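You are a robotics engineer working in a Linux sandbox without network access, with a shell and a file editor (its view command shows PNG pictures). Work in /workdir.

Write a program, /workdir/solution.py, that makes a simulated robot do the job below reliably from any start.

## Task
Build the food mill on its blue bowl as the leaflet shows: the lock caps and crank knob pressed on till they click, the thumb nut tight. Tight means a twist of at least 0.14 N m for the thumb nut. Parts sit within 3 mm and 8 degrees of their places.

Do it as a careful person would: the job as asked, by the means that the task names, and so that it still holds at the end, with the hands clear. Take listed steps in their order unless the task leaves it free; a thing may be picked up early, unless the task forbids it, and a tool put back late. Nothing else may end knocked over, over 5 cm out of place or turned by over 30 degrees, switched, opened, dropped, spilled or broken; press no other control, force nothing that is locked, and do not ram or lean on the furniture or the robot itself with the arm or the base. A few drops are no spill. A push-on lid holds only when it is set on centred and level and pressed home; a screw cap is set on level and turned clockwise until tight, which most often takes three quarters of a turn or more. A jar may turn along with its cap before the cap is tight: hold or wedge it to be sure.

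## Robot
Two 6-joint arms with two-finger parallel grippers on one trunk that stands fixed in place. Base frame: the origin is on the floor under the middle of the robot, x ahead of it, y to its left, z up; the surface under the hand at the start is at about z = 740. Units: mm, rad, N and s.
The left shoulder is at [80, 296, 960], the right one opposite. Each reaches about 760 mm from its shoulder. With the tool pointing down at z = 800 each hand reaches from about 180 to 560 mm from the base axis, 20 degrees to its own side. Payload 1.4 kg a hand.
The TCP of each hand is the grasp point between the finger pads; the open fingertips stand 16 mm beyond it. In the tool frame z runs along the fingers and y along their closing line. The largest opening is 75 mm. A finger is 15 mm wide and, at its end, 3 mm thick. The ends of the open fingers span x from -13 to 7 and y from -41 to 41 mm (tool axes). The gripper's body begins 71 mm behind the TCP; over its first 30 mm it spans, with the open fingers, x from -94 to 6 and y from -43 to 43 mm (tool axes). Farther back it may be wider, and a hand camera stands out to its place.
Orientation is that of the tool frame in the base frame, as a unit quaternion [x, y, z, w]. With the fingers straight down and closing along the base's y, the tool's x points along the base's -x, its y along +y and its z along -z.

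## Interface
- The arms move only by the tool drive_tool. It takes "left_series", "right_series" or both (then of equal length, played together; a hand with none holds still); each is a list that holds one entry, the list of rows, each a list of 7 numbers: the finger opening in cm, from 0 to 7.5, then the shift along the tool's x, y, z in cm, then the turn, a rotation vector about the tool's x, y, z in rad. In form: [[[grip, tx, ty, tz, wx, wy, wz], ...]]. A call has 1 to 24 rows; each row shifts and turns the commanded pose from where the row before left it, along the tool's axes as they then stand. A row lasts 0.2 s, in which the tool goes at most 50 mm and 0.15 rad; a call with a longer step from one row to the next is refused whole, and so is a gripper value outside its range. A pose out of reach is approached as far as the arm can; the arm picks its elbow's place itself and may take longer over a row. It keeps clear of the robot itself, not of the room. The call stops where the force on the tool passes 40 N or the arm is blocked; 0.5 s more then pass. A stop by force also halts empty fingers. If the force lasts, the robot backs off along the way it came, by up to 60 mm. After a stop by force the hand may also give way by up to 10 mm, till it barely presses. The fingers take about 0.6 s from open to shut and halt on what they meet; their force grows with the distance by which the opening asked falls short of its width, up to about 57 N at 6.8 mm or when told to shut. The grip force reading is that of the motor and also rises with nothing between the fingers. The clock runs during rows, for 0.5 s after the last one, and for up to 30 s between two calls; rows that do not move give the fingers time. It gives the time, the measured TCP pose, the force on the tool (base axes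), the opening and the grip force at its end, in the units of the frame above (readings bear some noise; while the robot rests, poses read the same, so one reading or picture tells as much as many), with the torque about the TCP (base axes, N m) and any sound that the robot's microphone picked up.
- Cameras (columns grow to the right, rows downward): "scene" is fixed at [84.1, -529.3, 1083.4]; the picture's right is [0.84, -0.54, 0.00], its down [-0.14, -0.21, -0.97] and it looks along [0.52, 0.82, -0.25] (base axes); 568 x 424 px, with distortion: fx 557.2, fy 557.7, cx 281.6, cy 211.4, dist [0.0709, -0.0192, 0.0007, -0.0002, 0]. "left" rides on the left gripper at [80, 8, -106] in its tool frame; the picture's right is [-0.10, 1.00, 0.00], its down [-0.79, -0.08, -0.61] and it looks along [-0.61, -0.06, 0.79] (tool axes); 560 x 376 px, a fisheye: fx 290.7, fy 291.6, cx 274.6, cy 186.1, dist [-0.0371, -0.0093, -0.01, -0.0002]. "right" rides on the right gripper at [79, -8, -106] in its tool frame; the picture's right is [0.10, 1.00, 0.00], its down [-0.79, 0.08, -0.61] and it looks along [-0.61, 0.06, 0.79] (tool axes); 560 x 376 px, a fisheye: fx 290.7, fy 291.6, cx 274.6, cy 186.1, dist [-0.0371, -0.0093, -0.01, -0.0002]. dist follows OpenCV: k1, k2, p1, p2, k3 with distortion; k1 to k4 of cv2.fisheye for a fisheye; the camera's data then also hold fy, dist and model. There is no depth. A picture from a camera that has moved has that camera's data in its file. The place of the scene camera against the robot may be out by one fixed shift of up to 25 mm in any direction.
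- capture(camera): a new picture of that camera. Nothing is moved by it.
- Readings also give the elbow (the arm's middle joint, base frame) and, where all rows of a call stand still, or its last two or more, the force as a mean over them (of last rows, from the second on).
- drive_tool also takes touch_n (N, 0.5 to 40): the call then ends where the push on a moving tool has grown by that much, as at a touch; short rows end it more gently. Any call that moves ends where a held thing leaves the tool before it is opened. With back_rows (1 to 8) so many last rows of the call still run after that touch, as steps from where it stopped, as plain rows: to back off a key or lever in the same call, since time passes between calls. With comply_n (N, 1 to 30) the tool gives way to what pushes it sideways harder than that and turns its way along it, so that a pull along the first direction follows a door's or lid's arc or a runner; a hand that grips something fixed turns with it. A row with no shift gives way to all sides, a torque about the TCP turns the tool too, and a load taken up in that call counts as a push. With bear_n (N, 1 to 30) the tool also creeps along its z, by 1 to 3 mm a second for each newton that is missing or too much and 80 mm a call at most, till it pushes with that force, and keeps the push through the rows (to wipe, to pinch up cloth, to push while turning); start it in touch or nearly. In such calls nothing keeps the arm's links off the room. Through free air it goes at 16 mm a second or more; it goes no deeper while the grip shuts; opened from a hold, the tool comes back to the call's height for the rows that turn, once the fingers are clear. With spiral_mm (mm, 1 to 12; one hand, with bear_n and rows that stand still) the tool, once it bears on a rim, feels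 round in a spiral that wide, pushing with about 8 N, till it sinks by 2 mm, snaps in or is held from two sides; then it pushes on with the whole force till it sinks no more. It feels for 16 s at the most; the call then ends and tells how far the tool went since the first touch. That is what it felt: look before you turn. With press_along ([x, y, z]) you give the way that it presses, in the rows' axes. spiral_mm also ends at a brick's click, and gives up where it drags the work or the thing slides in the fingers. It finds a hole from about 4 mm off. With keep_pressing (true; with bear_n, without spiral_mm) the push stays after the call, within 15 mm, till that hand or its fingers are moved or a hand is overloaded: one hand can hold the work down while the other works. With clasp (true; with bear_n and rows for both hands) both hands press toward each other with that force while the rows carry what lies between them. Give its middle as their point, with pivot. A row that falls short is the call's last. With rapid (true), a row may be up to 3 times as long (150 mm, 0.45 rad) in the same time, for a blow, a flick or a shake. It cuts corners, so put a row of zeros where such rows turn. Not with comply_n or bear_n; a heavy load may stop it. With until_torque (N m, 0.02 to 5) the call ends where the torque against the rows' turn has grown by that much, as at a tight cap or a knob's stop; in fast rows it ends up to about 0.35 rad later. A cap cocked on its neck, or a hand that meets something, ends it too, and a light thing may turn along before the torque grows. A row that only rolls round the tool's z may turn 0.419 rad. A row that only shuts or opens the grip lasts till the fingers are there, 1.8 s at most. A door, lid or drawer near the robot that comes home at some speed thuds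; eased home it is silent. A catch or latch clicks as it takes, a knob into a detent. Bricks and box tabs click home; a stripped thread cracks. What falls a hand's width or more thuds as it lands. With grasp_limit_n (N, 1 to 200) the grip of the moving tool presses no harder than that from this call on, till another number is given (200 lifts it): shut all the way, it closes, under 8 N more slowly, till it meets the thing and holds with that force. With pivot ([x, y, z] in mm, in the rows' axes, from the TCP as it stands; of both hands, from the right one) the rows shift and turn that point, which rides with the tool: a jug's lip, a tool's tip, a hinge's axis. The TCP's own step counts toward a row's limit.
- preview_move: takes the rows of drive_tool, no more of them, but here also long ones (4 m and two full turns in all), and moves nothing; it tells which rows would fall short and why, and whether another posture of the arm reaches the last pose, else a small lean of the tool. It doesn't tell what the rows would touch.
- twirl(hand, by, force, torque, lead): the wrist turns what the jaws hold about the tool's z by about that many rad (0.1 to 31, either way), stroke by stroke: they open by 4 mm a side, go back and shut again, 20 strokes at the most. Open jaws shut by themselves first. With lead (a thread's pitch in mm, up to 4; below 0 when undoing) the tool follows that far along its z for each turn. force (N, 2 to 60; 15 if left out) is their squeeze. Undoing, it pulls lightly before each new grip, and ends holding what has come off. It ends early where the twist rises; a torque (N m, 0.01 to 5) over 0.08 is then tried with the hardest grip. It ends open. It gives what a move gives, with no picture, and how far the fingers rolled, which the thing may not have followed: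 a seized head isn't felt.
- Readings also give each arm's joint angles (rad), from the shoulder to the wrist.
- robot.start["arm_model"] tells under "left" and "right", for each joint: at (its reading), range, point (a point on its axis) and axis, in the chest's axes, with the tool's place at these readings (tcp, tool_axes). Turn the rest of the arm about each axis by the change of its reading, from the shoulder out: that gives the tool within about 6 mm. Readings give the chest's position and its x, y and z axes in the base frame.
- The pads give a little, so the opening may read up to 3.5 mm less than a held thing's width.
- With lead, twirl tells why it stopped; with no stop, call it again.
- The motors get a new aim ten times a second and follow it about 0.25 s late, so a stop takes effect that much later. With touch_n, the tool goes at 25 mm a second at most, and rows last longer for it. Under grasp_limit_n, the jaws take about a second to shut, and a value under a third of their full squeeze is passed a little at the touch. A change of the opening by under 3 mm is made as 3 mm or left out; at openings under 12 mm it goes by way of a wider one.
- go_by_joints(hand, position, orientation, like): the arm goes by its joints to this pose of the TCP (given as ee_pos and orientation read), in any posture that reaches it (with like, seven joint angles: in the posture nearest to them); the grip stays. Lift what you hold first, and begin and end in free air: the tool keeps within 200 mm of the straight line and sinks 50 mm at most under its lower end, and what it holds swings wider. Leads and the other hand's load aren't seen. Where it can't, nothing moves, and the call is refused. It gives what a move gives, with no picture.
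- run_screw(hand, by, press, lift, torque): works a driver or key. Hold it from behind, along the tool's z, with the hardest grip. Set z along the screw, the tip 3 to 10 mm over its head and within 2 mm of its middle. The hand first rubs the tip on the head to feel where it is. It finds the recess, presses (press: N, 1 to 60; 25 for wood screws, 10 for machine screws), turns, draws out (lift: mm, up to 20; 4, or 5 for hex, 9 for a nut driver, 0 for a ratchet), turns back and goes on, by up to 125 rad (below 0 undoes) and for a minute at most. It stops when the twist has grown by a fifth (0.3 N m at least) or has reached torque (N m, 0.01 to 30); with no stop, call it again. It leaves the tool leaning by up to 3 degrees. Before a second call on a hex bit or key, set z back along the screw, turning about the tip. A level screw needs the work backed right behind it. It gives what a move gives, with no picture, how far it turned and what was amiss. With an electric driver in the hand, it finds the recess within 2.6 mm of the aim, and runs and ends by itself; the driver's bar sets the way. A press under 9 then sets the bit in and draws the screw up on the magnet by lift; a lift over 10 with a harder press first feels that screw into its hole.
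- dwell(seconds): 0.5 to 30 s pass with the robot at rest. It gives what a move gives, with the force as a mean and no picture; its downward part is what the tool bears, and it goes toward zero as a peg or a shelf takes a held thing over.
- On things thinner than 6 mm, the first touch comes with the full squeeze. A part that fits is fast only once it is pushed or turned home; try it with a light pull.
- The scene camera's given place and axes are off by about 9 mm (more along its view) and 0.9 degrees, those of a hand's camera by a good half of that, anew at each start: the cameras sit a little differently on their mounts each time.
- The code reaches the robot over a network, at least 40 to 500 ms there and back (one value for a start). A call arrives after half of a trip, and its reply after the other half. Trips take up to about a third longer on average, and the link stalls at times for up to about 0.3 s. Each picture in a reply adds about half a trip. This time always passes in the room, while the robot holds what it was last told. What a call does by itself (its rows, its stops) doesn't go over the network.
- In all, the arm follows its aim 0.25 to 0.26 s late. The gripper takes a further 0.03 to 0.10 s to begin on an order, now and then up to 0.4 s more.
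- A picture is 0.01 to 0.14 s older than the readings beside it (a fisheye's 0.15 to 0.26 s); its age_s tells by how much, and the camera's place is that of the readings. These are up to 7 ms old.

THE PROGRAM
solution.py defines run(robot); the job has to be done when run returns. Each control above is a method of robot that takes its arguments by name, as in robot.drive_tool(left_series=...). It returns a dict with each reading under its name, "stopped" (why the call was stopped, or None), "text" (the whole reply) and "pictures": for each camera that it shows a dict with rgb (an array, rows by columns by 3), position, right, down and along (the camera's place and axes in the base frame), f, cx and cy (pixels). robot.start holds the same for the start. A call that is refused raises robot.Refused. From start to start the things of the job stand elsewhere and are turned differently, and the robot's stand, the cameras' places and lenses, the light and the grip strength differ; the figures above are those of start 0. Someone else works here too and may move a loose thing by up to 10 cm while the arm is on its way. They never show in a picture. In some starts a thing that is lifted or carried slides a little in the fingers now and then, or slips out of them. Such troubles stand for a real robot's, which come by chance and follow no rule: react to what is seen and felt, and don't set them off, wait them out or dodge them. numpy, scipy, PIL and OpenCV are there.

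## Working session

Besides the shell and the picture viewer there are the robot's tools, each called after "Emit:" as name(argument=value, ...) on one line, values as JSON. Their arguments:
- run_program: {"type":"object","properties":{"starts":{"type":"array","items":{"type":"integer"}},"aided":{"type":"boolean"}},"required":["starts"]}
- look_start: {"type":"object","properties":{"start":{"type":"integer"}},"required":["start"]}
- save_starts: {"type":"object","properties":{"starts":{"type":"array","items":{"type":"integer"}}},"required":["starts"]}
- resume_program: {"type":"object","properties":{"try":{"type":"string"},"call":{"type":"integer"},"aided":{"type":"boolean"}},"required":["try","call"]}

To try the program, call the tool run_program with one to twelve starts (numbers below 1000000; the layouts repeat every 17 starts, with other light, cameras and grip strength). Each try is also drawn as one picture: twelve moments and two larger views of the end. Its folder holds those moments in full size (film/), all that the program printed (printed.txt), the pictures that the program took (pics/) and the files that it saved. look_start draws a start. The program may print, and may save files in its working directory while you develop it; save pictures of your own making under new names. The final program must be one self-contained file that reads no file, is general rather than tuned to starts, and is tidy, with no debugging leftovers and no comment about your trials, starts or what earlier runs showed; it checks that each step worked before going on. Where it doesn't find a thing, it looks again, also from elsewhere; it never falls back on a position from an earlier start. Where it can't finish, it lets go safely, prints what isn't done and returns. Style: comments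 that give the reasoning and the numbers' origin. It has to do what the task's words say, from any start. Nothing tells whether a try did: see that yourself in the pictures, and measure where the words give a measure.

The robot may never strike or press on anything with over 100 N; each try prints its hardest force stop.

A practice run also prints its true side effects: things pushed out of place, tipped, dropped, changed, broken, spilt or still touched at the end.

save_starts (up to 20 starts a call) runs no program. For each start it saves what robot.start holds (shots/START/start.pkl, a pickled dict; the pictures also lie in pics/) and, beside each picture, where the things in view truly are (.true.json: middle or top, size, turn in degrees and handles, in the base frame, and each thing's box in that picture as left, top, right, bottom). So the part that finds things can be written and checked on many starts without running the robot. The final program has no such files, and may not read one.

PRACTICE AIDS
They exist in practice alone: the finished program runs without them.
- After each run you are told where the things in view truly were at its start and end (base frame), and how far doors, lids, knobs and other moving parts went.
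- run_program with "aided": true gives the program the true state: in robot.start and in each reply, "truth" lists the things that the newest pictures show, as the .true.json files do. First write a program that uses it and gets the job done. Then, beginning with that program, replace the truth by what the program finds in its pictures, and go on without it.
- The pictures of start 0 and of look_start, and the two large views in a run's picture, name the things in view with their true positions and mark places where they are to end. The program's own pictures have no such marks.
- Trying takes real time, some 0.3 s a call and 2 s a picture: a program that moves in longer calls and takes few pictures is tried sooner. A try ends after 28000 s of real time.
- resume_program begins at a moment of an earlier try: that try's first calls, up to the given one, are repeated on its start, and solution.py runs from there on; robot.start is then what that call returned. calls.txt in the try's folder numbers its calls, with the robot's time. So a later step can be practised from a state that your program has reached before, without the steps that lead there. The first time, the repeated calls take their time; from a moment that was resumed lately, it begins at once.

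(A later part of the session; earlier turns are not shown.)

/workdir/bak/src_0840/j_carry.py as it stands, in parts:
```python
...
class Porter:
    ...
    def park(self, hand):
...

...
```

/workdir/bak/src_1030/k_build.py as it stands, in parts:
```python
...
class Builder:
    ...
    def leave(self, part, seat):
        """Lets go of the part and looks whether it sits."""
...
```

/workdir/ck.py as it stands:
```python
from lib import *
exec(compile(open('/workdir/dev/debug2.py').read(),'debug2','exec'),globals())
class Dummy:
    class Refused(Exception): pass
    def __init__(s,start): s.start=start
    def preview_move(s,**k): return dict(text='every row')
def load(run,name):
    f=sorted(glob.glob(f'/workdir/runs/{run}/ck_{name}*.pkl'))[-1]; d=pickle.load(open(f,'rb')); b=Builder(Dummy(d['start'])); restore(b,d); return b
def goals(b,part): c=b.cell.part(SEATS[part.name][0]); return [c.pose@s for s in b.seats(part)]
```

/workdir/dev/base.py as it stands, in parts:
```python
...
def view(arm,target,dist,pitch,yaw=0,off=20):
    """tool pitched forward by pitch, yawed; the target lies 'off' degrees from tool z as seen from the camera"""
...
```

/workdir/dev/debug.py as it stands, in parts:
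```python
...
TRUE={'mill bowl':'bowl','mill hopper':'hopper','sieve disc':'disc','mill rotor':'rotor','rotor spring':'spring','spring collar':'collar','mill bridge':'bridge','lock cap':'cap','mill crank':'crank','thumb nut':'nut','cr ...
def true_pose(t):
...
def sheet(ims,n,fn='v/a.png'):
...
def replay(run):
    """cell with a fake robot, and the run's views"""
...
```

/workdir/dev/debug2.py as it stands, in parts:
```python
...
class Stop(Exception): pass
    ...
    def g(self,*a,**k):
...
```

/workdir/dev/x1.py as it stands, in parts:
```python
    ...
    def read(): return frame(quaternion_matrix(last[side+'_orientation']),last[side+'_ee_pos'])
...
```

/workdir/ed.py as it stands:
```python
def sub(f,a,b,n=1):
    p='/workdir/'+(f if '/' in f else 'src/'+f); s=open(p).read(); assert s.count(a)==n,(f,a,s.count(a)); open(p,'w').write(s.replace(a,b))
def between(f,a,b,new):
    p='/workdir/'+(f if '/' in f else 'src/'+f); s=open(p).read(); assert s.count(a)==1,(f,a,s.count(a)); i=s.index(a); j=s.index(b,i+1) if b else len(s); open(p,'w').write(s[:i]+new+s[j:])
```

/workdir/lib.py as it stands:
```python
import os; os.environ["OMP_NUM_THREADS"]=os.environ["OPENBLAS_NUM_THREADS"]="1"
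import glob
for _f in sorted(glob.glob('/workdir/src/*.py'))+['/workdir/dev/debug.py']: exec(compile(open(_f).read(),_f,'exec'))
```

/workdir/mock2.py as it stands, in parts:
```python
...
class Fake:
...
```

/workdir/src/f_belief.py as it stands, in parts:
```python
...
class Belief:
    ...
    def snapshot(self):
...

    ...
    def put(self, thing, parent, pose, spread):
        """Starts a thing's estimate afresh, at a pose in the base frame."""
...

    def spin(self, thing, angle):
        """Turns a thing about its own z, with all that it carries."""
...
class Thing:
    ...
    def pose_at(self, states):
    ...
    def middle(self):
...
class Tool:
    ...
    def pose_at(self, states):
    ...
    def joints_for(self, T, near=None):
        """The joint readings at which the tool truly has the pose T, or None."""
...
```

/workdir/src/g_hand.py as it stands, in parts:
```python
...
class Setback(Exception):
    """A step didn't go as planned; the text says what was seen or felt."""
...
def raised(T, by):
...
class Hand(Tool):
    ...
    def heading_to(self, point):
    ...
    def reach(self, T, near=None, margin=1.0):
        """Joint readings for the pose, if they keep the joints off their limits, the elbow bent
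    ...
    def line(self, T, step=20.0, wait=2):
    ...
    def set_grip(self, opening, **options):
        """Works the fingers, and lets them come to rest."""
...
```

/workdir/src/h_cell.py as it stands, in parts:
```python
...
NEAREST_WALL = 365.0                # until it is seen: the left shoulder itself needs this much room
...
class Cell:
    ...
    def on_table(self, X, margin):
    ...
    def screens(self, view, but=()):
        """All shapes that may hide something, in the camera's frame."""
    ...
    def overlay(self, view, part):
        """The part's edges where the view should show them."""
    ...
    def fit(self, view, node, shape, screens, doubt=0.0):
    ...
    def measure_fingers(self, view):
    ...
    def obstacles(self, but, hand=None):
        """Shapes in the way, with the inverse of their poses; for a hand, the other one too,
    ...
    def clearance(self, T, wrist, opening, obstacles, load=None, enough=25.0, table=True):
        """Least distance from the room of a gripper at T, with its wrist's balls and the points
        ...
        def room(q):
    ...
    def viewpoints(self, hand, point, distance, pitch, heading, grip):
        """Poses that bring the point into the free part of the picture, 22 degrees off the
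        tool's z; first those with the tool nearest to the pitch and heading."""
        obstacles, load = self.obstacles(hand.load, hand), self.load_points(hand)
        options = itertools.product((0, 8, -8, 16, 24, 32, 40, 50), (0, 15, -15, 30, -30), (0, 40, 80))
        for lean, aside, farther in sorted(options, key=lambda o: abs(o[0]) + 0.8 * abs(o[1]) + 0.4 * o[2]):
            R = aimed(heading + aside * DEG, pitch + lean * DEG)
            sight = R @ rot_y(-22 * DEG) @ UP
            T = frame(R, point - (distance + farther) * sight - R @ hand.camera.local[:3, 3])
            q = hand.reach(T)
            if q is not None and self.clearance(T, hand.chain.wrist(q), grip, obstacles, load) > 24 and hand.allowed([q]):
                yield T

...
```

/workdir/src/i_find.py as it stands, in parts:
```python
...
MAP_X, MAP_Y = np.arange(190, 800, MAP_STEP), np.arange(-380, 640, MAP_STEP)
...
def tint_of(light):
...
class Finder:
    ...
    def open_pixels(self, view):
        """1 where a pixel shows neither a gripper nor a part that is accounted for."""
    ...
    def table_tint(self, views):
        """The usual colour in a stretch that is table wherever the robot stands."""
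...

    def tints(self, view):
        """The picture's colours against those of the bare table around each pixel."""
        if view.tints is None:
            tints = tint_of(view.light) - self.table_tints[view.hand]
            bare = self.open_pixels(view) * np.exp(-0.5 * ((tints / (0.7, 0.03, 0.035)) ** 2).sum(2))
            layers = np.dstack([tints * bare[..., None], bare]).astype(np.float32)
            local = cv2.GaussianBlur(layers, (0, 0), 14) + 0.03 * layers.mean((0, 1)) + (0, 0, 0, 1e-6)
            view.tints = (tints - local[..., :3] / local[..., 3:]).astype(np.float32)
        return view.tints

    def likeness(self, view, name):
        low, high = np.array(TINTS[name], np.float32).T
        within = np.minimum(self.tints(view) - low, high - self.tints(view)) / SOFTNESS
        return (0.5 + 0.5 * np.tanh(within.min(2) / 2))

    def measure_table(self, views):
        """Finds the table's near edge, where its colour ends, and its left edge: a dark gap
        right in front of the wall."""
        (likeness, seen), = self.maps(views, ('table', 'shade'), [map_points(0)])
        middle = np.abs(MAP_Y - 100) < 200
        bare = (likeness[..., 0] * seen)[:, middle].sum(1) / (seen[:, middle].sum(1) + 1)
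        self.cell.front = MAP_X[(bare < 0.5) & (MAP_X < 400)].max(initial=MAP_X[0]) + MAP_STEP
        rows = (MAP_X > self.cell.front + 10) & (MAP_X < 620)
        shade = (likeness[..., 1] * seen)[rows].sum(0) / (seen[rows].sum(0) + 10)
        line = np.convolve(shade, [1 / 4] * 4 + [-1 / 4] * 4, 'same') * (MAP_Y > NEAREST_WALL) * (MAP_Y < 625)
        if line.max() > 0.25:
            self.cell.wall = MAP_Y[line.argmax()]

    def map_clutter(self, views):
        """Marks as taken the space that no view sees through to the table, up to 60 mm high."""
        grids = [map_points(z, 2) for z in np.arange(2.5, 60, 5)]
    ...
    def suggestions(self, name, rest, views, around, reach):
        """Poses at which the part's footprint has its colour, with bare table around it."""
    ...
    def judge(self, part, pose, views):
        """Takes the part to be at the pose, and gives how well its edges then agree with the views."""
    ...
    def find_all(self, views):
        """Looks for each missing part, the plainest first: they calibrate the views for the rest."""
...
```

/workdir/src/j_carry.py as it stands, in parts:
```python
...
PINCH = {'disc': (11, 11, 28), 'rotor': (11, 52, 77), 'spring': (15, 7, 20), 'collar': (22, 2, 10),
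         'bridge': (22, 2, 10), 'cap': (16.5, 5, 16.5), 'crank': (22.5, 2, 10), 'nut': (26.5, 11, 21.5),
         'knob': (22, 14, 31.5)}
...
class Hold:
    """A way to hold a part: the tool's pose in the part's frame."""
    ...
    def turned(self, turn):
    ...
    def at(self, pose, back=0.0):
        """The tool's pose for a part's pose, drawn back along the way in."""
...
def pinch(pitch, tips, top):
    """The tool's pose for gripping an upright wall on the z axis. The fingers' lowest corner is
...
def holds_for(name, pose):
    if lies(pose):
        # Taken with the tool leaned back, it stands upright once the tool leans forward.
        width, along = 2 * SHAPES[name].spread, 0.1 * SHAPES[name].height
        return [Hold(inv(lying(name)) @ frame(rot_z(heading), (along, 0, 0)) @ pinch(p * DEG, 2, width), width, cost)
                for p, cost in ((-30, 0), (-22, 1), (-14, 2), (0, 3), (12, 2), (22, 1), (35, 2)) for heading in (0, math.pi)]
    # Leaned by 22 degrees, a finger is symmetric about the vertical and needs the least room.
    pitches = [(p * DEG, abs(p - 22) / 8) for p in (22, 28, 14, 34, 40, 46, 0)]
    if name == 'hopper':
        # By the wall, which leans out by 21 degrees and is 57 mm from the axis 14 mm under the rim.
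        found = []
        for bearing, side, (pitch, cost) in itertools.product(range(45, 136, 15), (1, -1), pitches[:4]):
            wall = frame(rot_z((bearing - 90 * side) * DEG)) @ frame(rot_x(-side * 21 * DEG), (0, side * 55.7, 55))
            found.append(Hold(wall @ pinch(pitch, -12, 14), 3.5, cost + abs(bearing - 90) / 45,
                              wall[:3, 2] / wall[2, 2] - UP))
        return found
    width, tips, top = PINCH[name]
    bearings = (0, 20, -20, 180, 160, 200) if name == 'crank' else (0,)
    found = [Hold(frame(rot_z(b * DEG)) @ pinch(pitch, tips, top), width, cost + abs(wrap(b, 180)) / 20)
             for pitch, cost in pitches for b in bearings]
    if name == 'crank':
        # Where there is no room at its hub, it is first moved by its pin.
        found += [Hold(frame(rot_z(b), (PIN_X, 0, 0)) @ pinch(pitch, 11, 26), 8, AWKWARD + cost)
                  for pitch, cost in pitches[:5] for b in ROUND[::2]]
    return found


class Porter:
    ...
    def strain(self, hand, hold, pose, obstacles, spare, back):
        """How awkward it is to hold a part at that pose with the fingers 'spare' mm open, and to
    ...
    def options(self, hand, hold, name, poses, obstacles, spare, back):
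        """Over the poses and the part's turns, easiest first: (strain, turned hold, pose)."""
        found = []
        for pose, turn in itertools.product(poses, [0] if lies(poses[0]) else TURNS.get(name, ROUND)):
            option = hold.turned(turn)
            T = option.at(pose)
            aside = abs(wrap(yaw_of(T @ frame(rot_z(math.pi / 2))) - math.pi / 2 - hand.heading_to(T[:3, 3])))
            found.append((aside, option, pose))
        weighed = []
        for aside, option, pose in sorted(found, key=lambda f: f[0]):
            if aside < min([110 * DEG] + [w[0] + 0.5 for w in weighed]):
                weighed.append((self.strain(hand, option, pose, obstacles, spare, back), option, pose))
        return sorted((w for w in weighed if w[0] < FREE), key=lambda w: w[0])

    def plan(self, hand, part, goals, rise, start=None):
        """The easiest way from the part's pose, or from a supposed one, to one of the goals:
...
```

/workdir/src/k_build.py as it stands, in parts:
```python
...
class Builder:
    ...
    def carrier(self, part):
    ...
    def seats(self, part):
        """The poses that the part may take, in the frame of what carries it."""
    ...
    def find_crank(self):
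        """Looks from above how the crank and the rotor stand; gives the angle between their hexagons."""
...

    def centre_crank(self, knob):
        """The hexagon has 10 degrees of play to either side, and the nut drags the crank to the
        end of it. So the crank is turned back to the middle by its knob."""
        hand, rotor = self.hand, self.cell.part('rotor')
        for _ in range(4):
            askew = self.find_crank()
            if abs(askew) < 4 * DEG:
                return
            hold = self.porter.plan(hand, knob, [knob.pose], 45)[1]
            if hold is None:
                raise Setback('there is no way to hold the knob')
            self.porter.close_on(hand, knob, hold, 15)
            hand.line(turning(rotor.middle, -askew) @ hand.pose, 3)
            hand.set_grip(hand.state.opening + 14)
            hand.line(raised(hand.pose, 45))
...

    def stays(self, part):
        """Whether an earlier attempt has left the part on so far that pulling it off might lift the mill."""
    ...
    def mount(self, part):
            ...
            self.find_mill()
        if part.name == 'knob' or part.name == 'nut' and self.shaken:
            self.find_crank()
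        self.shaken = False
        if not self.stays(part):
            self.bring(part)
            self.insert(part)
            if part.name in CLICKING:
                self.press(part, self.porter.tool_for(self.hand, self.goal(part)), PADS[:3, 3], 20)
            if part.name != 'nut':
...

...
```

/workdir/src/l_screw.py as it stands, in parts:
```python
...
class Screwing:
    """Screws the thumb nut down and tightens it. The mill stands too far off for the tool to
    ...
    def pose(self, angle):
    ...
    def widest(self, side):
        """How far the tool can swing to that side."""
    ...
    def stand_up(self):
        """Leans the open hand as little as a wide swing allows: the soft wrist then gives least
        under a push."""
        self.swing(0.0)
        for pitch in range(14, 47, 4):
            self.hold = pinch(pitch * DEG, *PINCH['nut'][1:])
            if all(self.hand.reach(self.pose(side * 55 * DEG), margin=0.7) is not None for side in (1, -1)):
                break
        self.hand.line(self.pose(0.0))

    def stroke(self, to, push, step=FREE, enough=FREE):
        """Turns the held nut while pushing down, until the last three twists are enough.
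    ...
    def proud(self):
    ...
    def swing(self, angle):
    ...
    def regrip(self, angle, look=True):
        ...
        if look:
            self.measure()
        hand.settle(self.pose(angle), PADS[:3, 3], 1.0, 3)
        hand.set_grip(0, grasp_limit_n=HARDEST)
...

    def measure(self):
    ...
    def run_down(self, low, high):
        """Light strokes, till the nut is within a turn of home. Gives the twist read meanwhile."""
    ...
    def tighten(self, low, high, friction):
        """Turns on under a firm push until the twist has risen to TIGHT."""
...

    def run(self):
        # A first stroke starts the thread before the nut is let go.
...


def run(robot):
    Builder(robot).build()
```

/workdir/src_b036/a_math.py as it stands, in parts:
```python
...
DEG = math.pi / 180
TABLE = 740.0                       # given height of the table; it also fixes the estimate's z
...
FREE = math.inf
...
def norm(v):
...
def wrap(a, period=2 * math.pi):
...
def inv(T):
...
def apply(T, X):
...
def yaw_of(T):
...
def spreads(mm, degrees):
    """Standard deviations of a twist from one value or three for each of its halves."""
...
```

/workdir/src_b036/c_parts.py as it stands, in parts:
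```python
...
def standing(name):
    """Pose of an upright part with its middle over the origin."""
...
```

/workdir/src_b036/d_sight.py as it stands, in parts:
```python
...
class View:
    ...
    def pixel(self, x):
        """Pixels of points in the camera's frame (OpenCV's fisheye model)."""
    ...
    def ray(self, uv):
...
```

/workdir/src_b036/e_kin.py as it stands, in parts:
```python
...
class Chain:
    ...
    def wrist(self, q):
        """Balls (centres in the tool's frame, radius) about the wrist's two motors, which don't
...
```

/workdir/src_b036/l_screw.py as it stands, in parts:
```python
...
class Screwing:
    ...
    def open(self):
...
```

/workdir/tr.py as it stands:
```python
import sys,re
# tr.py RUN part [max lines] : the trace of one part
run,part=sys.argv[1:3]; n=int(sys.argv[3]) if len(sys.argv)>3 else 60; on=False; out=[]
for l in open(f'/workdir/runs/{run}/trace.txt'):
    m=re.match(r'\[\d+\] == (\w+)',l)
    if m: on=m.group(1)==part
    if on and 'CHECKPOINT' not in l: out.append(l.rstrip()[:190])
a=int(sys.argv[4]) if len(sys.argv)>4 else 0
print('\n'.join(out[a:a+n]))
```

```bash
cd /workdir && python - <<'E'
from ed import *
sub('l_screw.py','''            if all(self.hand.reach(self.pose(side * 55 * DEG), margin=0.7) is not None for side in (1, -1)):
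''','''            poses = self.pose(-55 * DEG), self.pose(55 * DEG), raised(self.pose(0.0), 45)
            if all(self.hand.reach(T, margin=0.7) is not None for T in poses):
''')
sub('l_screw.py','''        self.measure()
        self.hand.line(raised(''','''        self.swing(0.0)
        self.measure()
        self.hand.line(raised(''')
E
(timeout 570 python mock2.py 036_start{46,47,48,49,50,51,52,53,54,56,57} > m1.txt 2>&1 &
timeout 570 python mock2.py 028_start{34,35,36,37,38,39,40,41,42,43,44,45} > m2.txt 2>&1; wait); cut -c1-260 m1.txt m2.txt
```

```text
036_start46 L12 26s 1788 hop30 disR34 dis22 rot28 spr22 col22 briR22 bri22 cap40 cap22 cra34 nut28 swing -50 50 p26 kno22
036_start47 L13 23s 1722 hop25 disR34 dis22 rot40 spr22 (l 0.78) col22 bri40 cap40 cap22 cra22 nut28 swing -50 50 p30 kno14
036_start48 L14 37s 1940 hop30 disR34 dis22 rot34 spr22 col22 bri34 capR22 cap34 cap22 cra22 nut28 swing -50 60 p18 kno22 kno30
036_start49 L15 27s 1713 hop30 dis28 rot40 spr22 col22 bri34 cap28 cap22 cra22 nut22 swing -70 70 p14 kno0 (l 0.80) (l 0.76)
Traceback (most recent call last):
  File "/workdir/src/k_build.py", line 115, in bring
    cell.go_see(cell.right, apply(self.goal(part), max(meets, rise - 30) * UP), 270 if part.name == 'hopper' else 230, 62 * DEG)
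    ~~~~~~~~~~~^^^^^^^^^^^^^^^^^^^^^^^^^^^^^^^^^^^^^^^^^^^^^^^^^^^^^^^^^^^^^^^^^^^^^^^^^^^^^^^^^^^^^^^^^^^^^^^^^^^^^^^^^^^^^^^^^
  File "/workdir/src/h_cell.py", line 266, in go_see
    self.take(hand, *best, grip)
    ~~~~~~~~~^^^^^^^^^^^^^^^^^^^
  File "debug2", line 16, in g
  File "/workdir/src/h_cell.py", line 205, in take
    raise Setback(f'no clear way for the {hand.side} arm')
lib.Setback: no clear way for the right arm
036_start50 L16 24s 1479 hop30 dis22 rot34 spr22 col22 bri22 cap28 cap22 cra28 nut46 swing -70 70 p14 kno35 (r -1.02) FAILED knob Setback('no clear way for the right arm')
036_start51 L0 39s 1821 hop30 disR34 dis22 rot22 spr22 col22 bri22 cap28 cap22 cra0 cra22 nut34 swing -70 70 p14 kno30
Traceback (most recent call last):
  File "/workdir/src/k_build.py", line 115, in bring
    cell.go_see(cell.right, apply(self.goal(part), max(meets, rise - 30) * UP), 270 if part.name == 'hopper' else 230, 62 * DEG)
    ~~~~~~~~~~~^^^^^^^^^^^^^^^^^^^^^^^^^^^^^^^^^^^^^^^^^^^^^^^^^^^^^^^^^^^^^^^^^^^^^^^^^^^^^^^^^^^^^^^^^^^^^^^^^^^^^^^^^^^^^^^^^
  File "/workdir/src/h_cell.py", line 266, in go_see
    self.take(hand, *best, grip)
    ~~~~~~~~~^^^^^^^^^^^^^^^^^^^
  File "debug2", line 16, in g
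  File "/workdir/src/h_cell.py", line 205, in take
    raise Setback(f'no clear way for the {hand.side} arm')
lib.Setback: no clear way for the right arm
036_start52 L1 32s 1750 hop30 disR41 dis22 rot40 spr22 col22 briR22 bri40 cap34 cap22 cra46 nut22 swing -70 70 p18 kno22 (r -0.33) FAILED knob Setback('no clear way for the right arm')
Traceback (most recent call last):
  File "/workdir/src/k_build.py", line 115, in bring
    cell.go_see(cell.right, apply(self.goal(part), max(meets, rise - 30) * UP), 270 if part.name == 'hopper' else 230, 62 * DEG)
    ~~~~~~~~~~~^^^^^^^^^^^^^^^^^^^^^^^^^^^^^^^^^^^^^^^^^^^^^^^^^^^^^^^^^^^^^^^^^^^^^^^^^^^^^^^^^^^^^^^^^^^^^^^^^^^^^^^^^^^^^^^^^
  File "/workdir/src/h_cell.py", line 266, in go_see
    self.take(hand, *best, grip)
    ~~~~~~~~~^^^^^^^^^^^^^^^^^^^
  File "debug2", line 16, in g
  File "/workdir/src/h_cell.py", line 205, in take
    raise Setback(f'no clear way for the {hand.side} arm')
lib.Setback: no clear way for the right arm
036_start53 L2 27s 1782 hop30 disR40 dis22 rot40 spr28 col28 briR22 bri28 cap46 cap22 cra28 nutR22 nut28 swing -50 50 p34 kno0 (r -inf) FAILED knob Setback('no clear way for the right arm')
Traceback (most recent call last):
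  File "/workdir/mock2.py", line 44, in <module>
    b.cell.clicked=False; b.mount(p); b.done.append(p)
                          ~~~~~~~^^^
  File "/workdir/src/k_build.py", line 252, in mount
    self.bring(part)
    ~~~~~~~~~~^^^^^^
  File "/workdir/src/k_build.py", line 108, in bring
    hold, goal = porter.approach(part, [carrier.pose @ seat for seat in self.seats(part)], rise)
                 ~~~~~~~~~~~~~~~^^^^^^^^^^^^^^^^^^^^^^^^^^^^^^^^^^^^^^^^^^^^^^^^^^^^^^^^^^^^^^^^
  File "/workdir/src/j_carry.py", line 289, in approach
    raise Setback(f'there is no way to hold the {part.name}')
lib.Setback: there is no way to hold the disc
036_start54 L3 16s 154 hop30 FAILED disc Setback('there is no way to hold the disc')
036_start56 L5 35s 1832 hop30 disR40 dis22 rot46 spr28 col22 bri28 cap34 cap22 cra22 nut22 swing -60 50 p22 kno22 kno0
036_start57 L6 31s 1999 hop30 disR28 dis22 rotR46 rot22 spr22 col22 briR22 bri22 cap46 cap40 cra22 nutR22 nut22 swing -60 50 p22 kno22
028_start34 L0 27s 1804 hop30 disR34 dis22 rot22 spr22 col22 bri22 cap28 cap22 cra0 nut34 swing -70 70 p14 kno30
Traceback (most recent call last):
  File "/workdir/src/i_find.py", line 300, in search
    views += self.sweep(points)
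             ~~~~~~~~~~^^^^^^^^
  File "/workdir/src/i_find.py", line 267, in sweep
    views.append(hand.photograph())
                 ~~~~~~~~~~~~~~~^^
  File "/workdir/src/g_hand.py", line 193, in photograph
    picture = self.cell.call('capture', camera=self.side)['pictures'][self.side]
              ~~~~~~~~~~~~~~^^^^^^^^^^^^^^^^^^^^^^^^^^^^^
  File "/workdir/src/h_cell.py", line 21, in call
    reply = getattr(self.robot, control)(**arguments)
            ~~~~~~~^^^^^^^^^^^^^^^^^^^^^
AttributeError: 'Fake' object has no attribute 'capture'
028_start35 L1 21s 1246 hop30 disR41 dis22 rot40 spr22 col22 briR22 bri40 cap34 cap22 FAILED crank AttributeError("'Fake' object has no attribute 'capture'")
Traceback (most recent call last):
  File "/workdir/src/k_build.py", line 115, in bring
    cell.go_see(cell.right, apply(self.goal(part), max(meets, rise - 30) * UP), 270 if part.name == 'hopper' else 230, 62 * DEG)
    ~~~~~~~~~~~^^^^^^^^^^^^^^^^^^^^^^^^^^^^^^^^^^^^^^^^^^^^^^^^^^^^^^^^^^^^^^^^^^^^^^^^^^^^^^^^^^^^^^^^^^^^^^^^^^^^^^^^^^^^^^^^^
  File "/workdir/src/h_cell.py", line 266, in go_see
    self.take(hand, *best, grip)
    ~~~~~~~~~^^^^^^^^^^^^^^^^^^^
  File "debug2", line 16, in g
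  File "/workdir/src/h_cell.py", line 205, in take
    raise Setback(f'no clear way for the {hand.side} arm')
lib.Setback: no clear way for the right arm
028_start36 L2 26s 1764 hop30 disR40 dis22 rot40 spr28 col28 briR22 bri28 cap46 cap22 cra28 (l 0.79) nutR22 nut28 swing -50 50 p34 kno0 (r -inf) FAILED knob Setback('no clear way for the right arm')
Traceback (most recent call last):
  File "/workdir/mock2.py", line 44, in <module>
    b.cell.clicked=False; b.mount(p); b.done.append(p)
                          ~~~~~~~^^^
  File "/workdir/src/k_build.py", line 252, in mount
    self.bring(part)
    ~~~~~~~~~~^^^^^^
  File "/workdir/src/k_build.py", line 108, in bring
    hold, goal = porter.approach(part, [carrier.pose @ seat for seat in self.seats(part)], rise)
                 ~~~~~~~~~~~~~~~^^^^^^^^^^^^^^^^^^^^^^^^^^^^^^^^^^^^^^^^^^^^^^^^^^^^^^^^^^^^^^^^
  File "/workdir/src/j_carry.py", line 289, in approach
    raise Setback(f'there is no way to hold the {part.name}')
lib.Setback: there is no way to hold the disc
028_start37 L3 12s 144 hop30 FAILED disc Setback('there is no way to hold the disc')
028_start38 L4 36s 1862 hop30 disR34 (r 0.53) dis28 rot34 spr28 col28 bri28 cap40 cap22 cra28 nut34 swing -50 50 p34 kno22 kno30
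028_start39 L5 36s 1831 hop30 disR40 dis22 rot46 spr28 col22 bri22 cap34 cap22 cra22 nut22 swing -60 60 p22 kno22 kno0
028_start40 L6 30s 1912 hop30 disR28 dis22 rotR46 rot22 spr22 col22 briR22 bri22 cap40 cap46 cra22 nut46 (l 0.56) swing -60 60 p22 kno22
028_start41 L7 35s 1781 hop30 disR22 dis22 rot22 spr22 col22 bri22 cap28 cap22 cra22 nut22 swing -70 70 p14 kno22 kno14
Traceback (most recent call last):
  File "/workdir/src/i_find.py", line 300, in search
    views += self.sweep(points)
             ~~~~~~~~~~^^^^^^^^
  File "/workdir/src/i_find.py", line 267, in sweep
    views.append(hand.photograph())
                 ~~~~~~~~~~~~~~~^^
  File "/workdir/src/g_hand.py", line 193, in photograph
    picture = self.cell.call('capture', camera=self.side)['pictures'][self.side]
              ~~~~~~~~~~~~~~^^^^^^^^^^^^^^^^^^^^^^^^^^^^^
  File "/workdir/src/h_cell.py", line 21, in call
    reply = getattr(self.robot, control)(**arguments)
            ~~~~~~~^^^^^^^^^^^^^^^^^^^^^
AttributeError: 'Fake' object has no attribute 'capture'
028_start42 L8 20s 1203 hop30 disR22 dis22 (l 0.76) rot34 spr40 (l 0.60) col22 (l 0.75) bri22 cap34 cap22 FAILED crank AttributeError("'Fake' object has no attribute 'capture'")
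Traceback (most recent call last):
  File "/workdir/src/i_find.py", line 300, in search
    views += self.sweep(points)
             ~~~~~~~~~~^^^^^^^^
  File "/workdir/src/i_find.py", line 267, in sweep
    views.append(hand.photograph())
                 ~~~~~~~~~~~~~~~^^
  File "/workdir/src/g_hand.py", line 193, in photograph
    picture = self.cell.call('capture', camera=self.side)['pictures'][self.side]
              ~~~~~~~~~~~~~~^^^^^^^^^^^^^^^^^^^^^^^^^^^^^
  File "/workdir/src/h_cell.py", line 21, in call
    reply = getattr(self.robot, control)(**arguments)
            ~~~~~~~^^^^^^^^^^^^^^^^^^^^^
AttributeError: 'Fake' object has no attribute 'capture'
028_start43 L9 32s 1278 hop30 disR22 (r 0.78) (r 0.77) dis22 (l 0.74) rot22 spr34 col22 briR22 bri14 (l 0.71) cap28 cap22 FAILED crank AttributeError("'Fake' object has no attribute 'capture'")
028_start44 L10 29s 1771 hop30 disR22 dis22 rot40 spr22 col22 bri28 (l 0.66) cap28 cap22 cra22 nut22 swing -70 70 p14 kno30
028_start45 L11 34s 1791 hop30 disR34 dis22 rot40 spr22 col22 bri46 cap34 cap22 cra22 nut22 swing -60 50 p18 kno22 kno0
```

```bash
cd /workdir && cat > t66.py <<'E'
from ck import *
b=load('036_start54','2_'); c=b.cell; P=b.porter; d=c.part('disc'); print(d.pose[:3,3],c.front,c.wall,[ (p.name,p.middle.round()) for p in c.parts if norm(p.middle-d.middle)<130])
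others=c.obstacles(d)
for h in c.hands:
  for p in (22,28,34,40,46,52,58):
    hold=Hold(pinch(p*DEG,*PINCH['disc'][1:]),11,0); out=[]
    for a in (-30,-15,0,15,30):
        o=hold.turned(h.heading_to(d.middle)+a*DEG-yaw_of(d.pose)); T=o.at(d.pose); q=h.joints_for(T); q2=h.joints_for(raised(T,45))
        out.append('-' if q is None or q2 is None else 'e%.2f/%.2f r%.0f g%.0f'%(q[2],q2[2],h.chain.room(q)/DEG,c.clearance(T,h.chain.wrist(q),31,others+[(d.shape,inv(d.pose))],enough=12,table=False)))
    print(h.side,p,out)
E
python t66.py; python tr.py 036_start54 disc 30 | grep -E "pick|SETB"
```

```text
[ 714.91 -170.71  739.9 ] 372.5 495.0 [('disc', array([ 715., -171.,  754.]))]
left 22 ['-', '-', '-', '-', '-']
left 28 ['-', '-', '-', '-', '-']
left 34 ['-', '-', '-', '-', '-']
left 40 ['-', '-', '-', '-', '-']
left 46 ['-', '-', '-', '-', '-']
left 52 ['-', '-', '-', '-', '-']
left 58 ['-', '-', '-', '-', '-']
right 22 ['-', '-', '-', '-', '-']
right 28 ['-', '-', '-', '-', '-']
right 34 ['-', '-', '-', '-', '-']
right 40 ['-', '-', '-', '-', '-']
right 46 ['-', 'e0.70/0.67 r38 g9', 'e0.78/0.75 r43 g9', 'e0.71/0.67 r39 g9', '-']
right 52 ['e0.74/0.72 r40 g4', 'e0.96/0.95 r47 g4', 'e1.02/1.01 r48 g4', 'e0.96/0.95 r47 g4', 'e0.75/0.73 r41 g-11']
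right 58 ['e0.94/0.95 r45 g-12', 'e1.12/1.13 r49 g-12', 'e1.18/1.19 r50 g-12', 'e1.13/1.14 r49 g-12', 'e0.95/0.96 r45 g-12']
[100]  pick right pitch 46 disc est [ 715.9 -170.3  754.1] y0 t0.2 z739.9 true [ 715 -166  754] y-44 t0 z740
[113]  picked right open 10.5 slid [-1.6 -0.3  0.  -0.4  1.2 -0. ]
[127]  pick left pitch 22 disc est [565.1  84.1 754.4] y15 t0.0 z740.1 true [565  88 754] y-25 t0 z740
[140]  picked left open 10.8 slid [-1.6  0.5  0.3 -1.2 -1.1 -0.1]
```

```bash
cd /workdir && python - <<'E'
from ed import *
sub('j_carry.py','(22, 28, 14, 34, 40, 46, 0)','(22, 28, 14, 34, 40, 45, 50, 0)')
E
cat > t67.py <<'E'
import sys; runs=sys.argv[1:]; sys.argv=sys.argv[:1]
exec(open('mock2.py').read())
for run in runs:
    b=load(run,'1_'); c=b.cell; c.robot=Fake(b); P=b.porter
    for p in c.parts[1:-1]:
        p.seat=b.seats(p)[0]; b.belief.put(p,b.carrier(p),b.goal(p),spreads(.1,.1)); b.done.append(p)
    knob=c.part('knob'); rotor=c.part('rotor'); head=c.left.heading_to(rotor.middle); out=[]
    for bearing in range(0,360,45):
        b.belief.spin(rotor,head+bearing*DEG-yaw_of(c.part('crank').pose))
        c.park(c.left); c.park(c.right)
        cost,hold,goal=P.plan(c.left,knob,goals(b,knob),40)
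        if hold is None: out.append('%d:none'%bearing); continue
        T=hold.at(goal); out.append('%d: c%.0f p%.0f a%.0f'%(bearing,cost,math.acos(-T[2,2])/DEG,wrap(math.atan2(T[1,2],T[0,2])-head)/DEG))
    print(run,knob.middle.round(),'axis %.0f'%(wrap(math.atan2(knob.pose[1,2],knob.pose[0,2])-c.left.heading_to(knob.middle))/DEG),*out,sep=' | ')
E
timeout 500 python t67.py 036_start{50,52,53,46,55}
```

```text
036_start50 | [326. 280. 751.] | axis 160 | 0: c10 p68 a-75 | 45: c9 p55 a-75 | 90: c8 p55 a-75 | 135: c7 p68 a-75 | 180:none | 225: c7 p55 a75 | 270: c10 p55 a75 | 315:none
036_start52 | [356.  52. 751.] | axis 115 | 0:none | 45:none | 90:none | 135: c9 p55 a-75 | 180:none | 225: c9 p55 a75 | 270:none | 315:none
036_start53 | [405. 298. 751.] | axis 10 | 0:none | 45: c6 p90 a-30 | 90: c6 p76 a0 | 135: c6 p76 a0 | 180: c5 p76 a0 | 225: c6 p76 a0 | 270: c6 p76 a0 | 315: c6 p90 a30
036_start46 | [344. 326. 751.] | axis 53 | 0:none | 45: c7 p68 a-30 | 90: c6 p68 a0 | 135: c6 p68 a0 | 180: c5 p68 a0 | 225: c6 p68 a0 | 270: c6 p68 a0 | 315: c7 p68 a30
036_start55 | [513.  27. 751.] | axis 175 | 0:none | 45:none | 90:none | 135:none | 180:none | 225:none | 270:none | 315:none
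```

```bash
cd /workdir && python - <<'E'
from ed import *
sub('j_carry.py','''                weighed.append((self.strain(hand, option, pose, obstacles, spare, back), option, pose))
''','''                # At the mill, a hand that comes from aside spoils the other camera's view.
                cost = max(0, aside / DEG - 40) / 2 * (pose[2, 3] > TABLE + 20)
                weighed.append((cost + self.strain(hand, option, pose, obstacles, spare, back), option, pose))
''')
sub('h_cell.py','(0, 15, -15, 30, -30), (0, 40, 80))','(0, 15, -15, 30, -30, 45, -45), (0, 40, 80))')
sub('k_build.py','''        if part.name == 'knob' or part.name == 'nut' and self.shaken:
            self.find_crank()
        self.shaken = False
        if not self.stays(part):
''','''        if part.name == 'knob' or part.name == 'nut' and self.shaken:
            self.find_crank()
        self.shaken = False
        if not self.stays(part):
            if part.name == 'knob':
                self.present_crank()
''')
sub('k_build.py','''    def centre_crank(self''','''    def present_crank(self):
        """The knob comes with the hand nearly level, whose camera would meet the mill if the
        crank's pin stood on the far side. So the shaft is turned on by its nut."""
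        crank = self.cell.part('crank')
        for _ in range(3):
            off = wrap(yaw_of(crank.pose) - self.hand.heading_to(crank.pose[:3, 3]) - math.pi)
            if abs(off) < 85 * DEG:
                return
            Screwing(self, self.cell.part('nut')).turn_on((off - 45 * DEG) % (2 * math.pi))
            self.find_crank()

    def centre_crank(self''')
between('l_screw.py','    def run(self):','def run(robot)','''    def leave(self):
        self.swing(0.0)
        self.measure()
        self.hand.line(raised(self.hand.pose, 45))

    def run(self):
        # A first stroke starts the thread before the nut is let go.
        self.stroke(self.widest(-1), 6)
        self.stand_up()
        swing = self.widest(-1), self.widest(1)
        self.tighten(*swing, self.run_down(*swing))
        self.leave()
        if self.proud() > 2:
            raise Setback(f'the nut is tight {self.proud():.1f} mm short of the crank')

    def turn_on(self, by):
        """Turns the tight nut, and the shaft with it, clockwise."""
        self.hand.set_grip(PINCH['nut'][0] + 10)
        self.stand_up()
        low, high = self.widest(-1), self.widest(1)
        strokes = math.ceil(by / (high - low))
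        for _ in range(strokes):
            self.regrip(by / strokes / 2 + (low + high) / 2)
            self.stroke(self.angle - by / strokes, 6)
        self.leave()


''')
E
sed -i 's/^OUT=\[\]/OUT=[]\n_u=Screwing.turn_on\nScrewing.turn_on=lambda s,by:(OUT.append("turn %.0f"%(by\/DEG)),_u(s,by),s.belief.spin(s.rotor,-by))\nFinder.search=lambda s,p,*a:1\/0/' mock2.py
(timeout 570 python mock2.py 036_start{46,47,48,49,50,51,52,53,54} > m1.txt 2>&1 &
timeout 570 python mock2.py 036_start{55,56,57} 028_start{41,44,45,37,36} > m2.txt 2>&1; wait); cat m1.txt m2.txt | grep -E "^0" | cut -c1-260
```

```text
036_start46 L12 26s 1788 hop30 disR34 dis22 rot28 spr22 col22 briR22 bri22 cap40 cap22 cra34 nut28 swing -50 50 p26 kno22
036_start47 L13 25s 1722 hop25 disR34 dis22 rot40 spr22 (l 0.78) col22 bri40 cap40 cap22 cra22 nut28 swing -50 50 p30 kno14
036_start48 L14 35s 2065 hop30 disR34 dis22 rot34 spr22 col22 bri34 capR22 cap34 cap22 cra22 nut28 swing -50 60 p18 nut22 turn 120 kno22 kno30
036_start49 L15 27s 1764 hop30 dis28 rot40 spr22 col22 bri34 cap28 cap22 cra22 nut22 swing -70 70 p14 kno12 kno14
036_start50 L16 28s 1721 hop30 dis22 rot34 spr22 col22 bri22 cap28 cap22 cra28 nut45 swing -70 70 p14 kno22 kno30
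036_start51 L0 34s 1827 hop30 disR34 dis22 rot22 spr22 col22 bri22 cap28 cap22 cra0 cra22 nut34 swing -70 70 p14 kno30
036_start52 L1 42s 2068 hop30 disR41 dis22 rot40 spr22 col22 briR22 bri40 cap34 cap22 cra22 cra34 nut22 swing -70 70 p18 knoR22 kno0
036_start53 L2 25s 1966 hop30 disR40 dis22 rot40 spr28 col28 briR22 bri28 cap45 cap22 cra28 nut50 swing -50 50 p34 nut28 turn 105 kno14
036_start54 L3 36s 2079 hop30 disR50 dis22 rotR45 rot28 spr22 col22 briR22 bri22 cap40 cap40 cra22 nut22 swing -70 70 p18 kno35 kno30
036_start55 L4 38s 1999 hop30 disR34 (r 0.53) dis28 rot34 spr28 col28 bri28 cap40 cap22 cra28 nut34 swing -50 50 p34 nut28 turn 105 kno22 kno30
036_start56 L5 35s 1969 hop30 disR40 dis22 rot45 spr28 col22 bri28 cap34 cap22 cra22 nut22 swing -60 50 p22 nut22 turn 165 kno22 kno0
036_start57 L6 28s 1974 hop30 disR28 dis22 rot50 spr22 col22 briR22 bri22 cap45 cap40 cra22 nut50 swing -60 60 p22 kno22 kno30
028_start41 L7 30s 1919 hop30 disR22 dis22 rot22 spr22 col22 bri22 cap28 cap22 cra22 nut22 swing -70 70 p14 nut22 turn 165 kno22 kno14
028_start44 L10 27s 1771 hop30 disR22 dis22 rot40 spr22 col22 bri28 (l 0.66) cap28 cap22 cra22 nut22 swing -70 70 p14 kno30
028_start45 L11 31s 1929 hop30 disR34 dis22 rot40 spr22 col22 bri45 cap34 cap22 cra22 nut22 swing -60 50 p18 nut22 turn 165 kno22 kno0
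028_start37 L3 6s 323 hop30 disR50 dis28 FAILED rotor ZeroDivisionError('division by zero')
028_start36 L2 26s 1947 hop30 disR40 dis22 rot40 spr28 col28 briR22 bri28 cap45 cap22 cra28 (l 0.79) nut50 swing -50 50 p34 nut28 turn 105 kno14
```

```bash
cd /workdir && grep -nE "survey|SEARCH|find|SETBACK" runs/036_start52/trace.txt | head -20 | cut -c1-200; for s in 46 47 48 49 50 51 53 54 55 56 57; do echo -n "$s: "; sed '/== hopper/q' runs/036_start$s/trace.txt | grep -E "SEARCH|SETBACK|survey" | cut -c1-60 | tr '\n' ' '; echo; done; ls shots | tr '\n' ' '; ls runs | grep -E "^0(1|2)" | cut -c1-3 | sort | uniq -c | tr '\n' ' '
```

```text
1:[38] SEARCH crank
2:[59]  find False crank est [23. -0. 13.] y0 t0.0 z0.0 true [360 448 753] y-118 t0 z740
3:[75]  find False crank est [23. -0. 13.] y0 t0.0 z0.0 true [360 448 753] y-118 t0 z740
4:[75] SETBACK the crank is nowhere to be seen
7:[102]  find False crank est [23. -0. 13.] y0 t0.0 z0.0 true [360 448 753] y-118 t0 z740
8:[102]  find False crank est [23. -0. 13.] y0 t0.0 z0.0 true [360 448 753] y-118 t0 z740
9:[108]  find False crank est [23. -0. 13.] y0 t0.0 z0.0 true [360 448 753] y-118 t0 z740
10:[108]  find False crank est [23. -0. 13.] y0 t0.0 z0.0 true [360 448 753] y-118 t0 z740
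11:[118]  find False crank est [23. -0. 13.] y0 t0.0 z0.0 true [360 448 753] y-118 t0 z740
12:[118]  find False crank est [23. -0. 13.] y0 t0.0 z0.0 true [360 448 753] y-118 t0 z740
13:[118] SEARCH crank
14:[141]  find False crank est [23. -0. 13.] y0 t0.0 z0.0 true [360 448 753] y-118 t0 z740
15:[156]  find False crank est [23. -0. 13.] y0 t0.0 z0.0 true [360 448 753] y-118 t0 z740
16:[156] SETBACK the crank is nowhere to be seen
19:[184]  find False crank est [23. -0. 13.] y0 t0.0 z0.0 true [360 448 753] y-118 t0 z740
20:[184]  find False crank est [23. -0. 13.] y0 t0.0 z0.0 true [360 448 753] y-118 t0 z740
21:[189]  find False crank est [23. -0. 13.] y0 t0.0 z0.0 true [360 448 753] y-118 t0 z740
22:[189]  find False crank est [23. -0. 13.] y0 t0.0 z0.0 true [360 448 753] y-118 t0 z740
23:[199]  find False crank est [23. -0. 13.] y0 t0.0 z0.0 true [360 448 753] y-118 t0 z740
24:[199]  find False crank est [23. -0. 13.] y0 t0.0 z0.0 true [360 448 753] y-118 t0 z740
46: [23] survey front 300 wall 495 missing [] 
47: [25] survey front 300 wall 492 missing [] 
48: [25] survey front 265 wall 458 missing [] 
49: [25] survey front 232 wall 422 missing [] 
50: [20] survey front 268 wall 528 missing [] 
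51: [24] survey front 262 wall 598 missing [] 
53: [22] survey front 298 wall 492 missing [] 
54: [24] survey front 372 wall 495 missing [] 
55: [21] survey front 340 wall 532 missing [] 
56: [22] survey front 305 wall 492 missing [] 
57: [21] survey front 300 wall 495 missing [] 
0 1 10 11 12 13 14 15 16 2 3 4 5 6 7 8 9       1 010       1 011       1 012       1 013       1 014       1 015       1 016       1 017       1 018       1 019       1 020       1 021       1 022       9 023       8 024       1 025       1 026       2 027      12 028       1 029 
```

```bash
cd /workdir && cat > t68.py <<'E'
from ck import *
import sys
run=sys.argv[1]; n=int(sys.argv[2]); name=sys.argv[3]
cell,V,T=replay(run); V=[v for v in V if v.index<n]
V=[v for i,v in enumerate(V) if i+1==len(V) or V[i+1].index!=v.index+1]
F=Finder(cell)
for v in V: cell.measure_fingers(v)
for h in cell.hands: F.table_tints[h]=F.table_tint([v for v in V[:8] if v.hand is h])
F.find_all(V[:8]); F.find_all(V)
print([p.name for p in cell.parts if not p.known],cell.wall,cell.front,len(V))
t=[t for t in T if TRUE.get(t['name'])==name][0]; part=cell.part(name); part.known=False
print(t['centre'],t['yaw'])
for c,p in F.suggestions(name,standing(name),V,(0,0),FREE): print('sugg %.2f'%c,apply(p,part.shape.middle).round(),round(yaw_of(p)/DEG))
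b=cell.belief.snapshot(); print('judge',F.judge(part,true_pose(t),V)); print(part.middle)
ims=[]
for v in V:
    f=cell.overlay(v,part)
    if f.seen>0.3:
        uv=v.pixel(apply(f.pose,part.shape.middle)); g=cell.fit(v,part,part.shape,cell.screens(v,[part]))
        print(v.index,v.hand.side,'seen %.2f scale %.2f match %.2f'%(f.seen,f.scale,g.match),uv.round())
        x,y=np.clip(np.int32(uv)-50,0,v.size-100); im=v.rgb[y:y+100,x:x+100,::-1]
        L=np.uint8(255*F.likeness(v,name)[y:y+100,x:x+100])[...,None].repeat(3,2); Tb=np.uint8(255*F.likeness(v,'table')[y:y+100,x:x+100])[...,None].repeat(3,2)
        ims.append(cv2.resize(np.vstack([im,L,Tb]),None,fx=2.5,fy=2.5,interpolation=cv2.INTER_CUBIC))
sheet(ims,len(ims))
E
timeout 500 python t68.py 036_start52 38 crank
```

```text
['crank'] 492.5 302.5 14
[360.0, 448.0, 753.0] -118.0
sugg 0.46 [722. 330. 753.] 89
sugg 0.48 [ 798. -345.  753.] 0
sugg 0.44 [ 725. -345.  753.] 13
sugg 0.30 [798. 372. 753.] 0
sugg 0.47 [710. -45. 753.] 102
judge 0.771212124824524
[362.14 450.39 752.99]
2 left seen 1.00 scale 1.20 match 0.85 [438. 112.]
13 right seen 1.00 scale 2.50 match 0.77 [493. 285.]
18 right seen 1.00 scale 2.01 match 0.86 [517. 199.]
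24 left seen 1.00 scale 1.06 match 0.83 [342. 128.]
27 left seen 0.33 scale 0.92 match 0.93 [378.  -4.]
```

View /workdir/v/a.png

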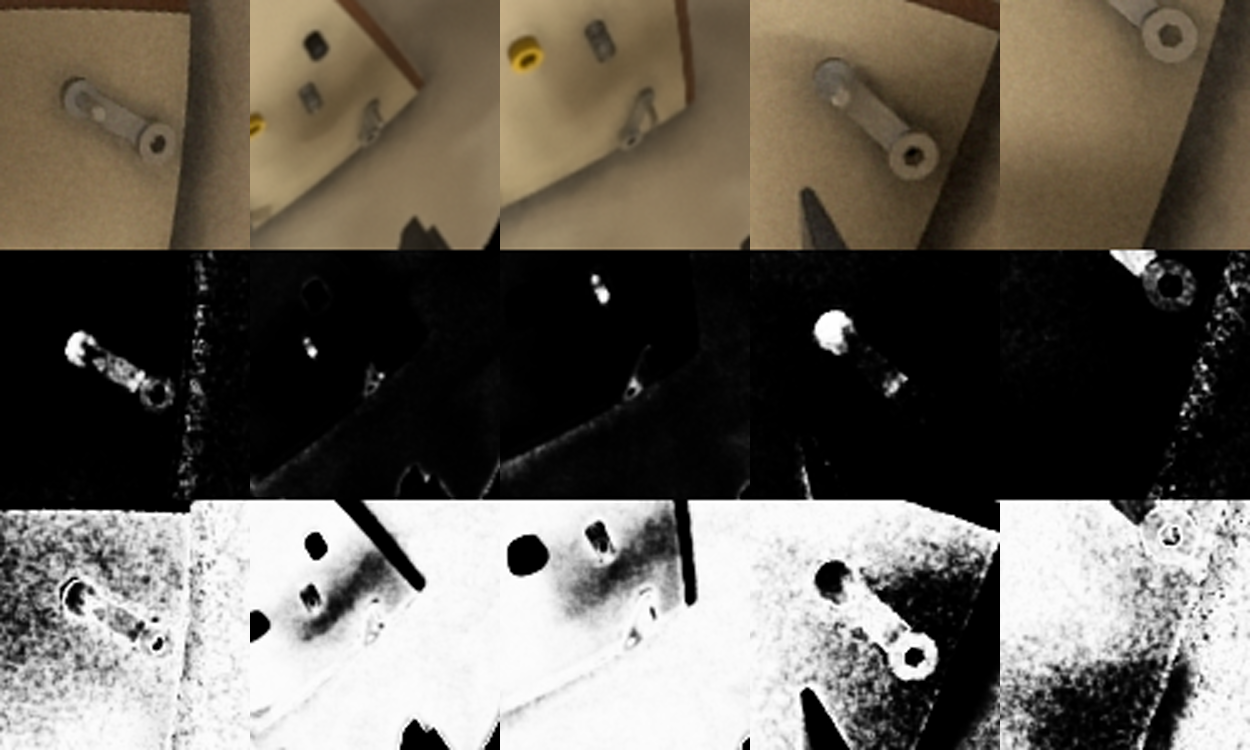

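```bash
cd /workdir && python - <<'E'
from ed import *
between('i_find.py','    def tints(self, view):','    def likeness(self','''    def tints(self, view):
        """The picture's colours against those of the bare table around each pixel."""
        if view.tints is None:
            T = view.hand.camera.pose_at(view.states)
            rays = view.ray(np.stack(np.meshgrid(*map(np.arange, view.size)), -1)) @ T[:3, :3].T
            X = T[:3, 3] + rays * ((TABLE - T[2, 3]) / np.minimum(rays[..., 2:], -0.01))
            tints = tint_of(view.light) - self.table_tints[view.hand]
            bare = self.open_pixels(view) * np.exp(-0.5 * ((tints / (0.7, 0.03, 0.035)) ** 2).sum(2))
            bare *= self.cell.on_table(X, 4) | (self.cell.wall == NEAREST_WALL)
            layers = np.dstack([tints * bare[..., None], bare]).astype(np.float32)
            local = cv2.GaussianBlur(layers, (0, 0), 14) + 0.03 * layers.mean((0, 1)) + (0, 0, 0, 1e-6)
            view.tints = (tints - local[..., :3] / local[..., 3:]).astype(np.float32)
        return view.tints

''')
sub('i_find.py','''            self.cell.wall = MAP_Y[line.argmax()]
''','''            self.cell.wall = MAP_Y[line.argmax()]
        for view in views:          # so far the wall has counted toward the table's colour
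            view.tints = None
''')
E
timeout 500 python t68.py 036_start52 38 crank
```

```text
['crank'] 492.5 302.5 14
[360.0, 448.0, 753.0] -118.0
sugg 0.31 [798. 488. 753.] 0
sugg 0.46 [722. 330. 753.] 89
sugg 0.29 [750. 488. 753.] 0
sugg 0.48 [ 798. -345.  753.] 0
sugg 0.22 [702. 485. 753.] 13
judge 0.771212124824524
[362.14 450.39 752.99]
2 left seen 1.00 scale 1.20 match 0.85 [438. 112.]
13 right seen 1.00 scale 2.50 match 0.77 [493. 285.]
18 right seen 1.00 scale 2.01 match 0.86 [517. 199.]
24 left seen 1.00 scale 1.06 match 0.83 [342. 128.]
27 left seen 0.33 scale 0.92 match 0.93 [378.  -4.]
```

View /workdir/v/a.png

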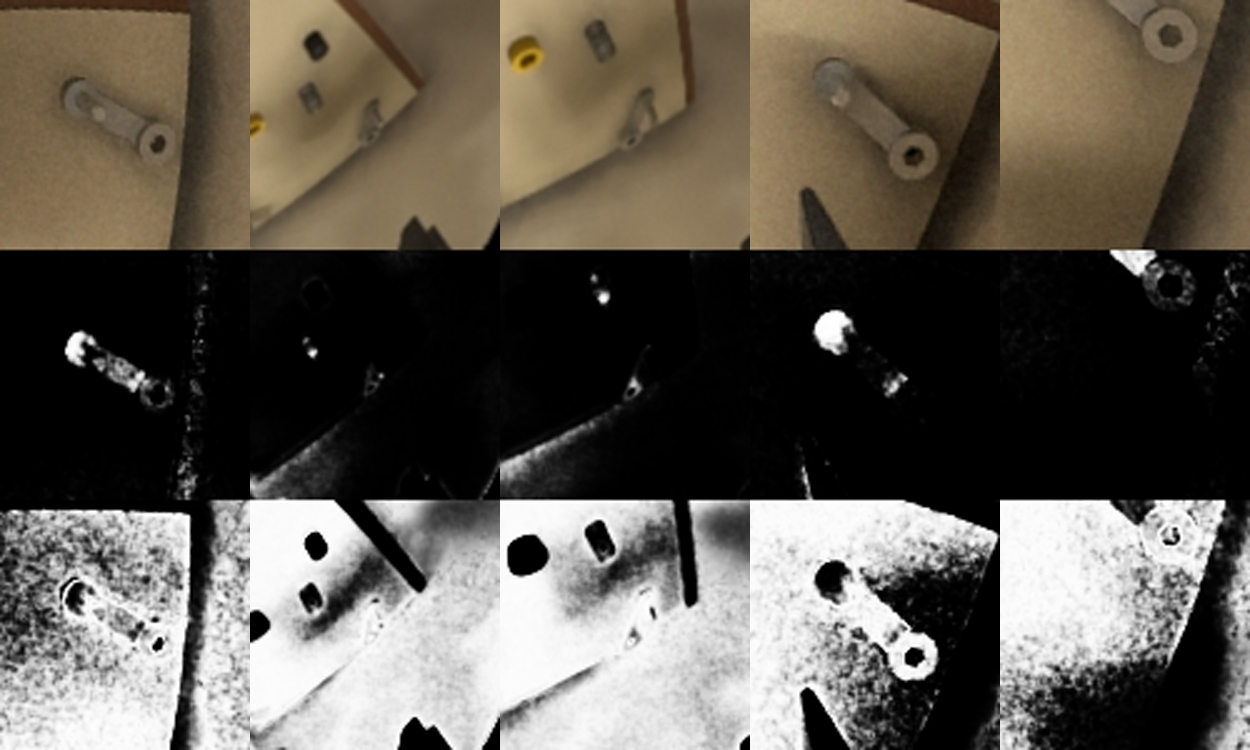

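```bash
cd /workdir && cat > t69.py <<'E'
from ck import *
cell,V,T=replay('036_start52'); V=[v for v in V if v.index<38]
V=[v for i,v in enumerate(V) if i+1==len(V) or V[i+1].index!=v.index+1]
F=Finder(cell)
for h in cell.hands: F.table_tints[h]=F.table_tint([v for v in V[:8] if v.hand is h])
ims=[]
for v in V:
    if v.index in (2,24):
        t=cv2.GaussianBlur(tint_of(v.light)-F.table_tints[v.hand],(0,0),1.2)
        ims+=[v.rgb[:,:,::-1]]+[cv2.applyColorMap(np.uint8(np.clip(128+t[...,k]*900,0,255)),cv2.COLORMAP_JET) for k in (1,2)]
        if v.index==24: print(t[128,342],t[110,360],t[150,330],t[200,250],t[141,357])
sheet(ims,3)
E
python t69.py
```

```text
[-0.64  0.02  0.02] [-0.8   0.05  0.17] [-0.57  0.05  0.11] [-0.02  0.01  0.02] [-1.46  0.11  0.19]
```

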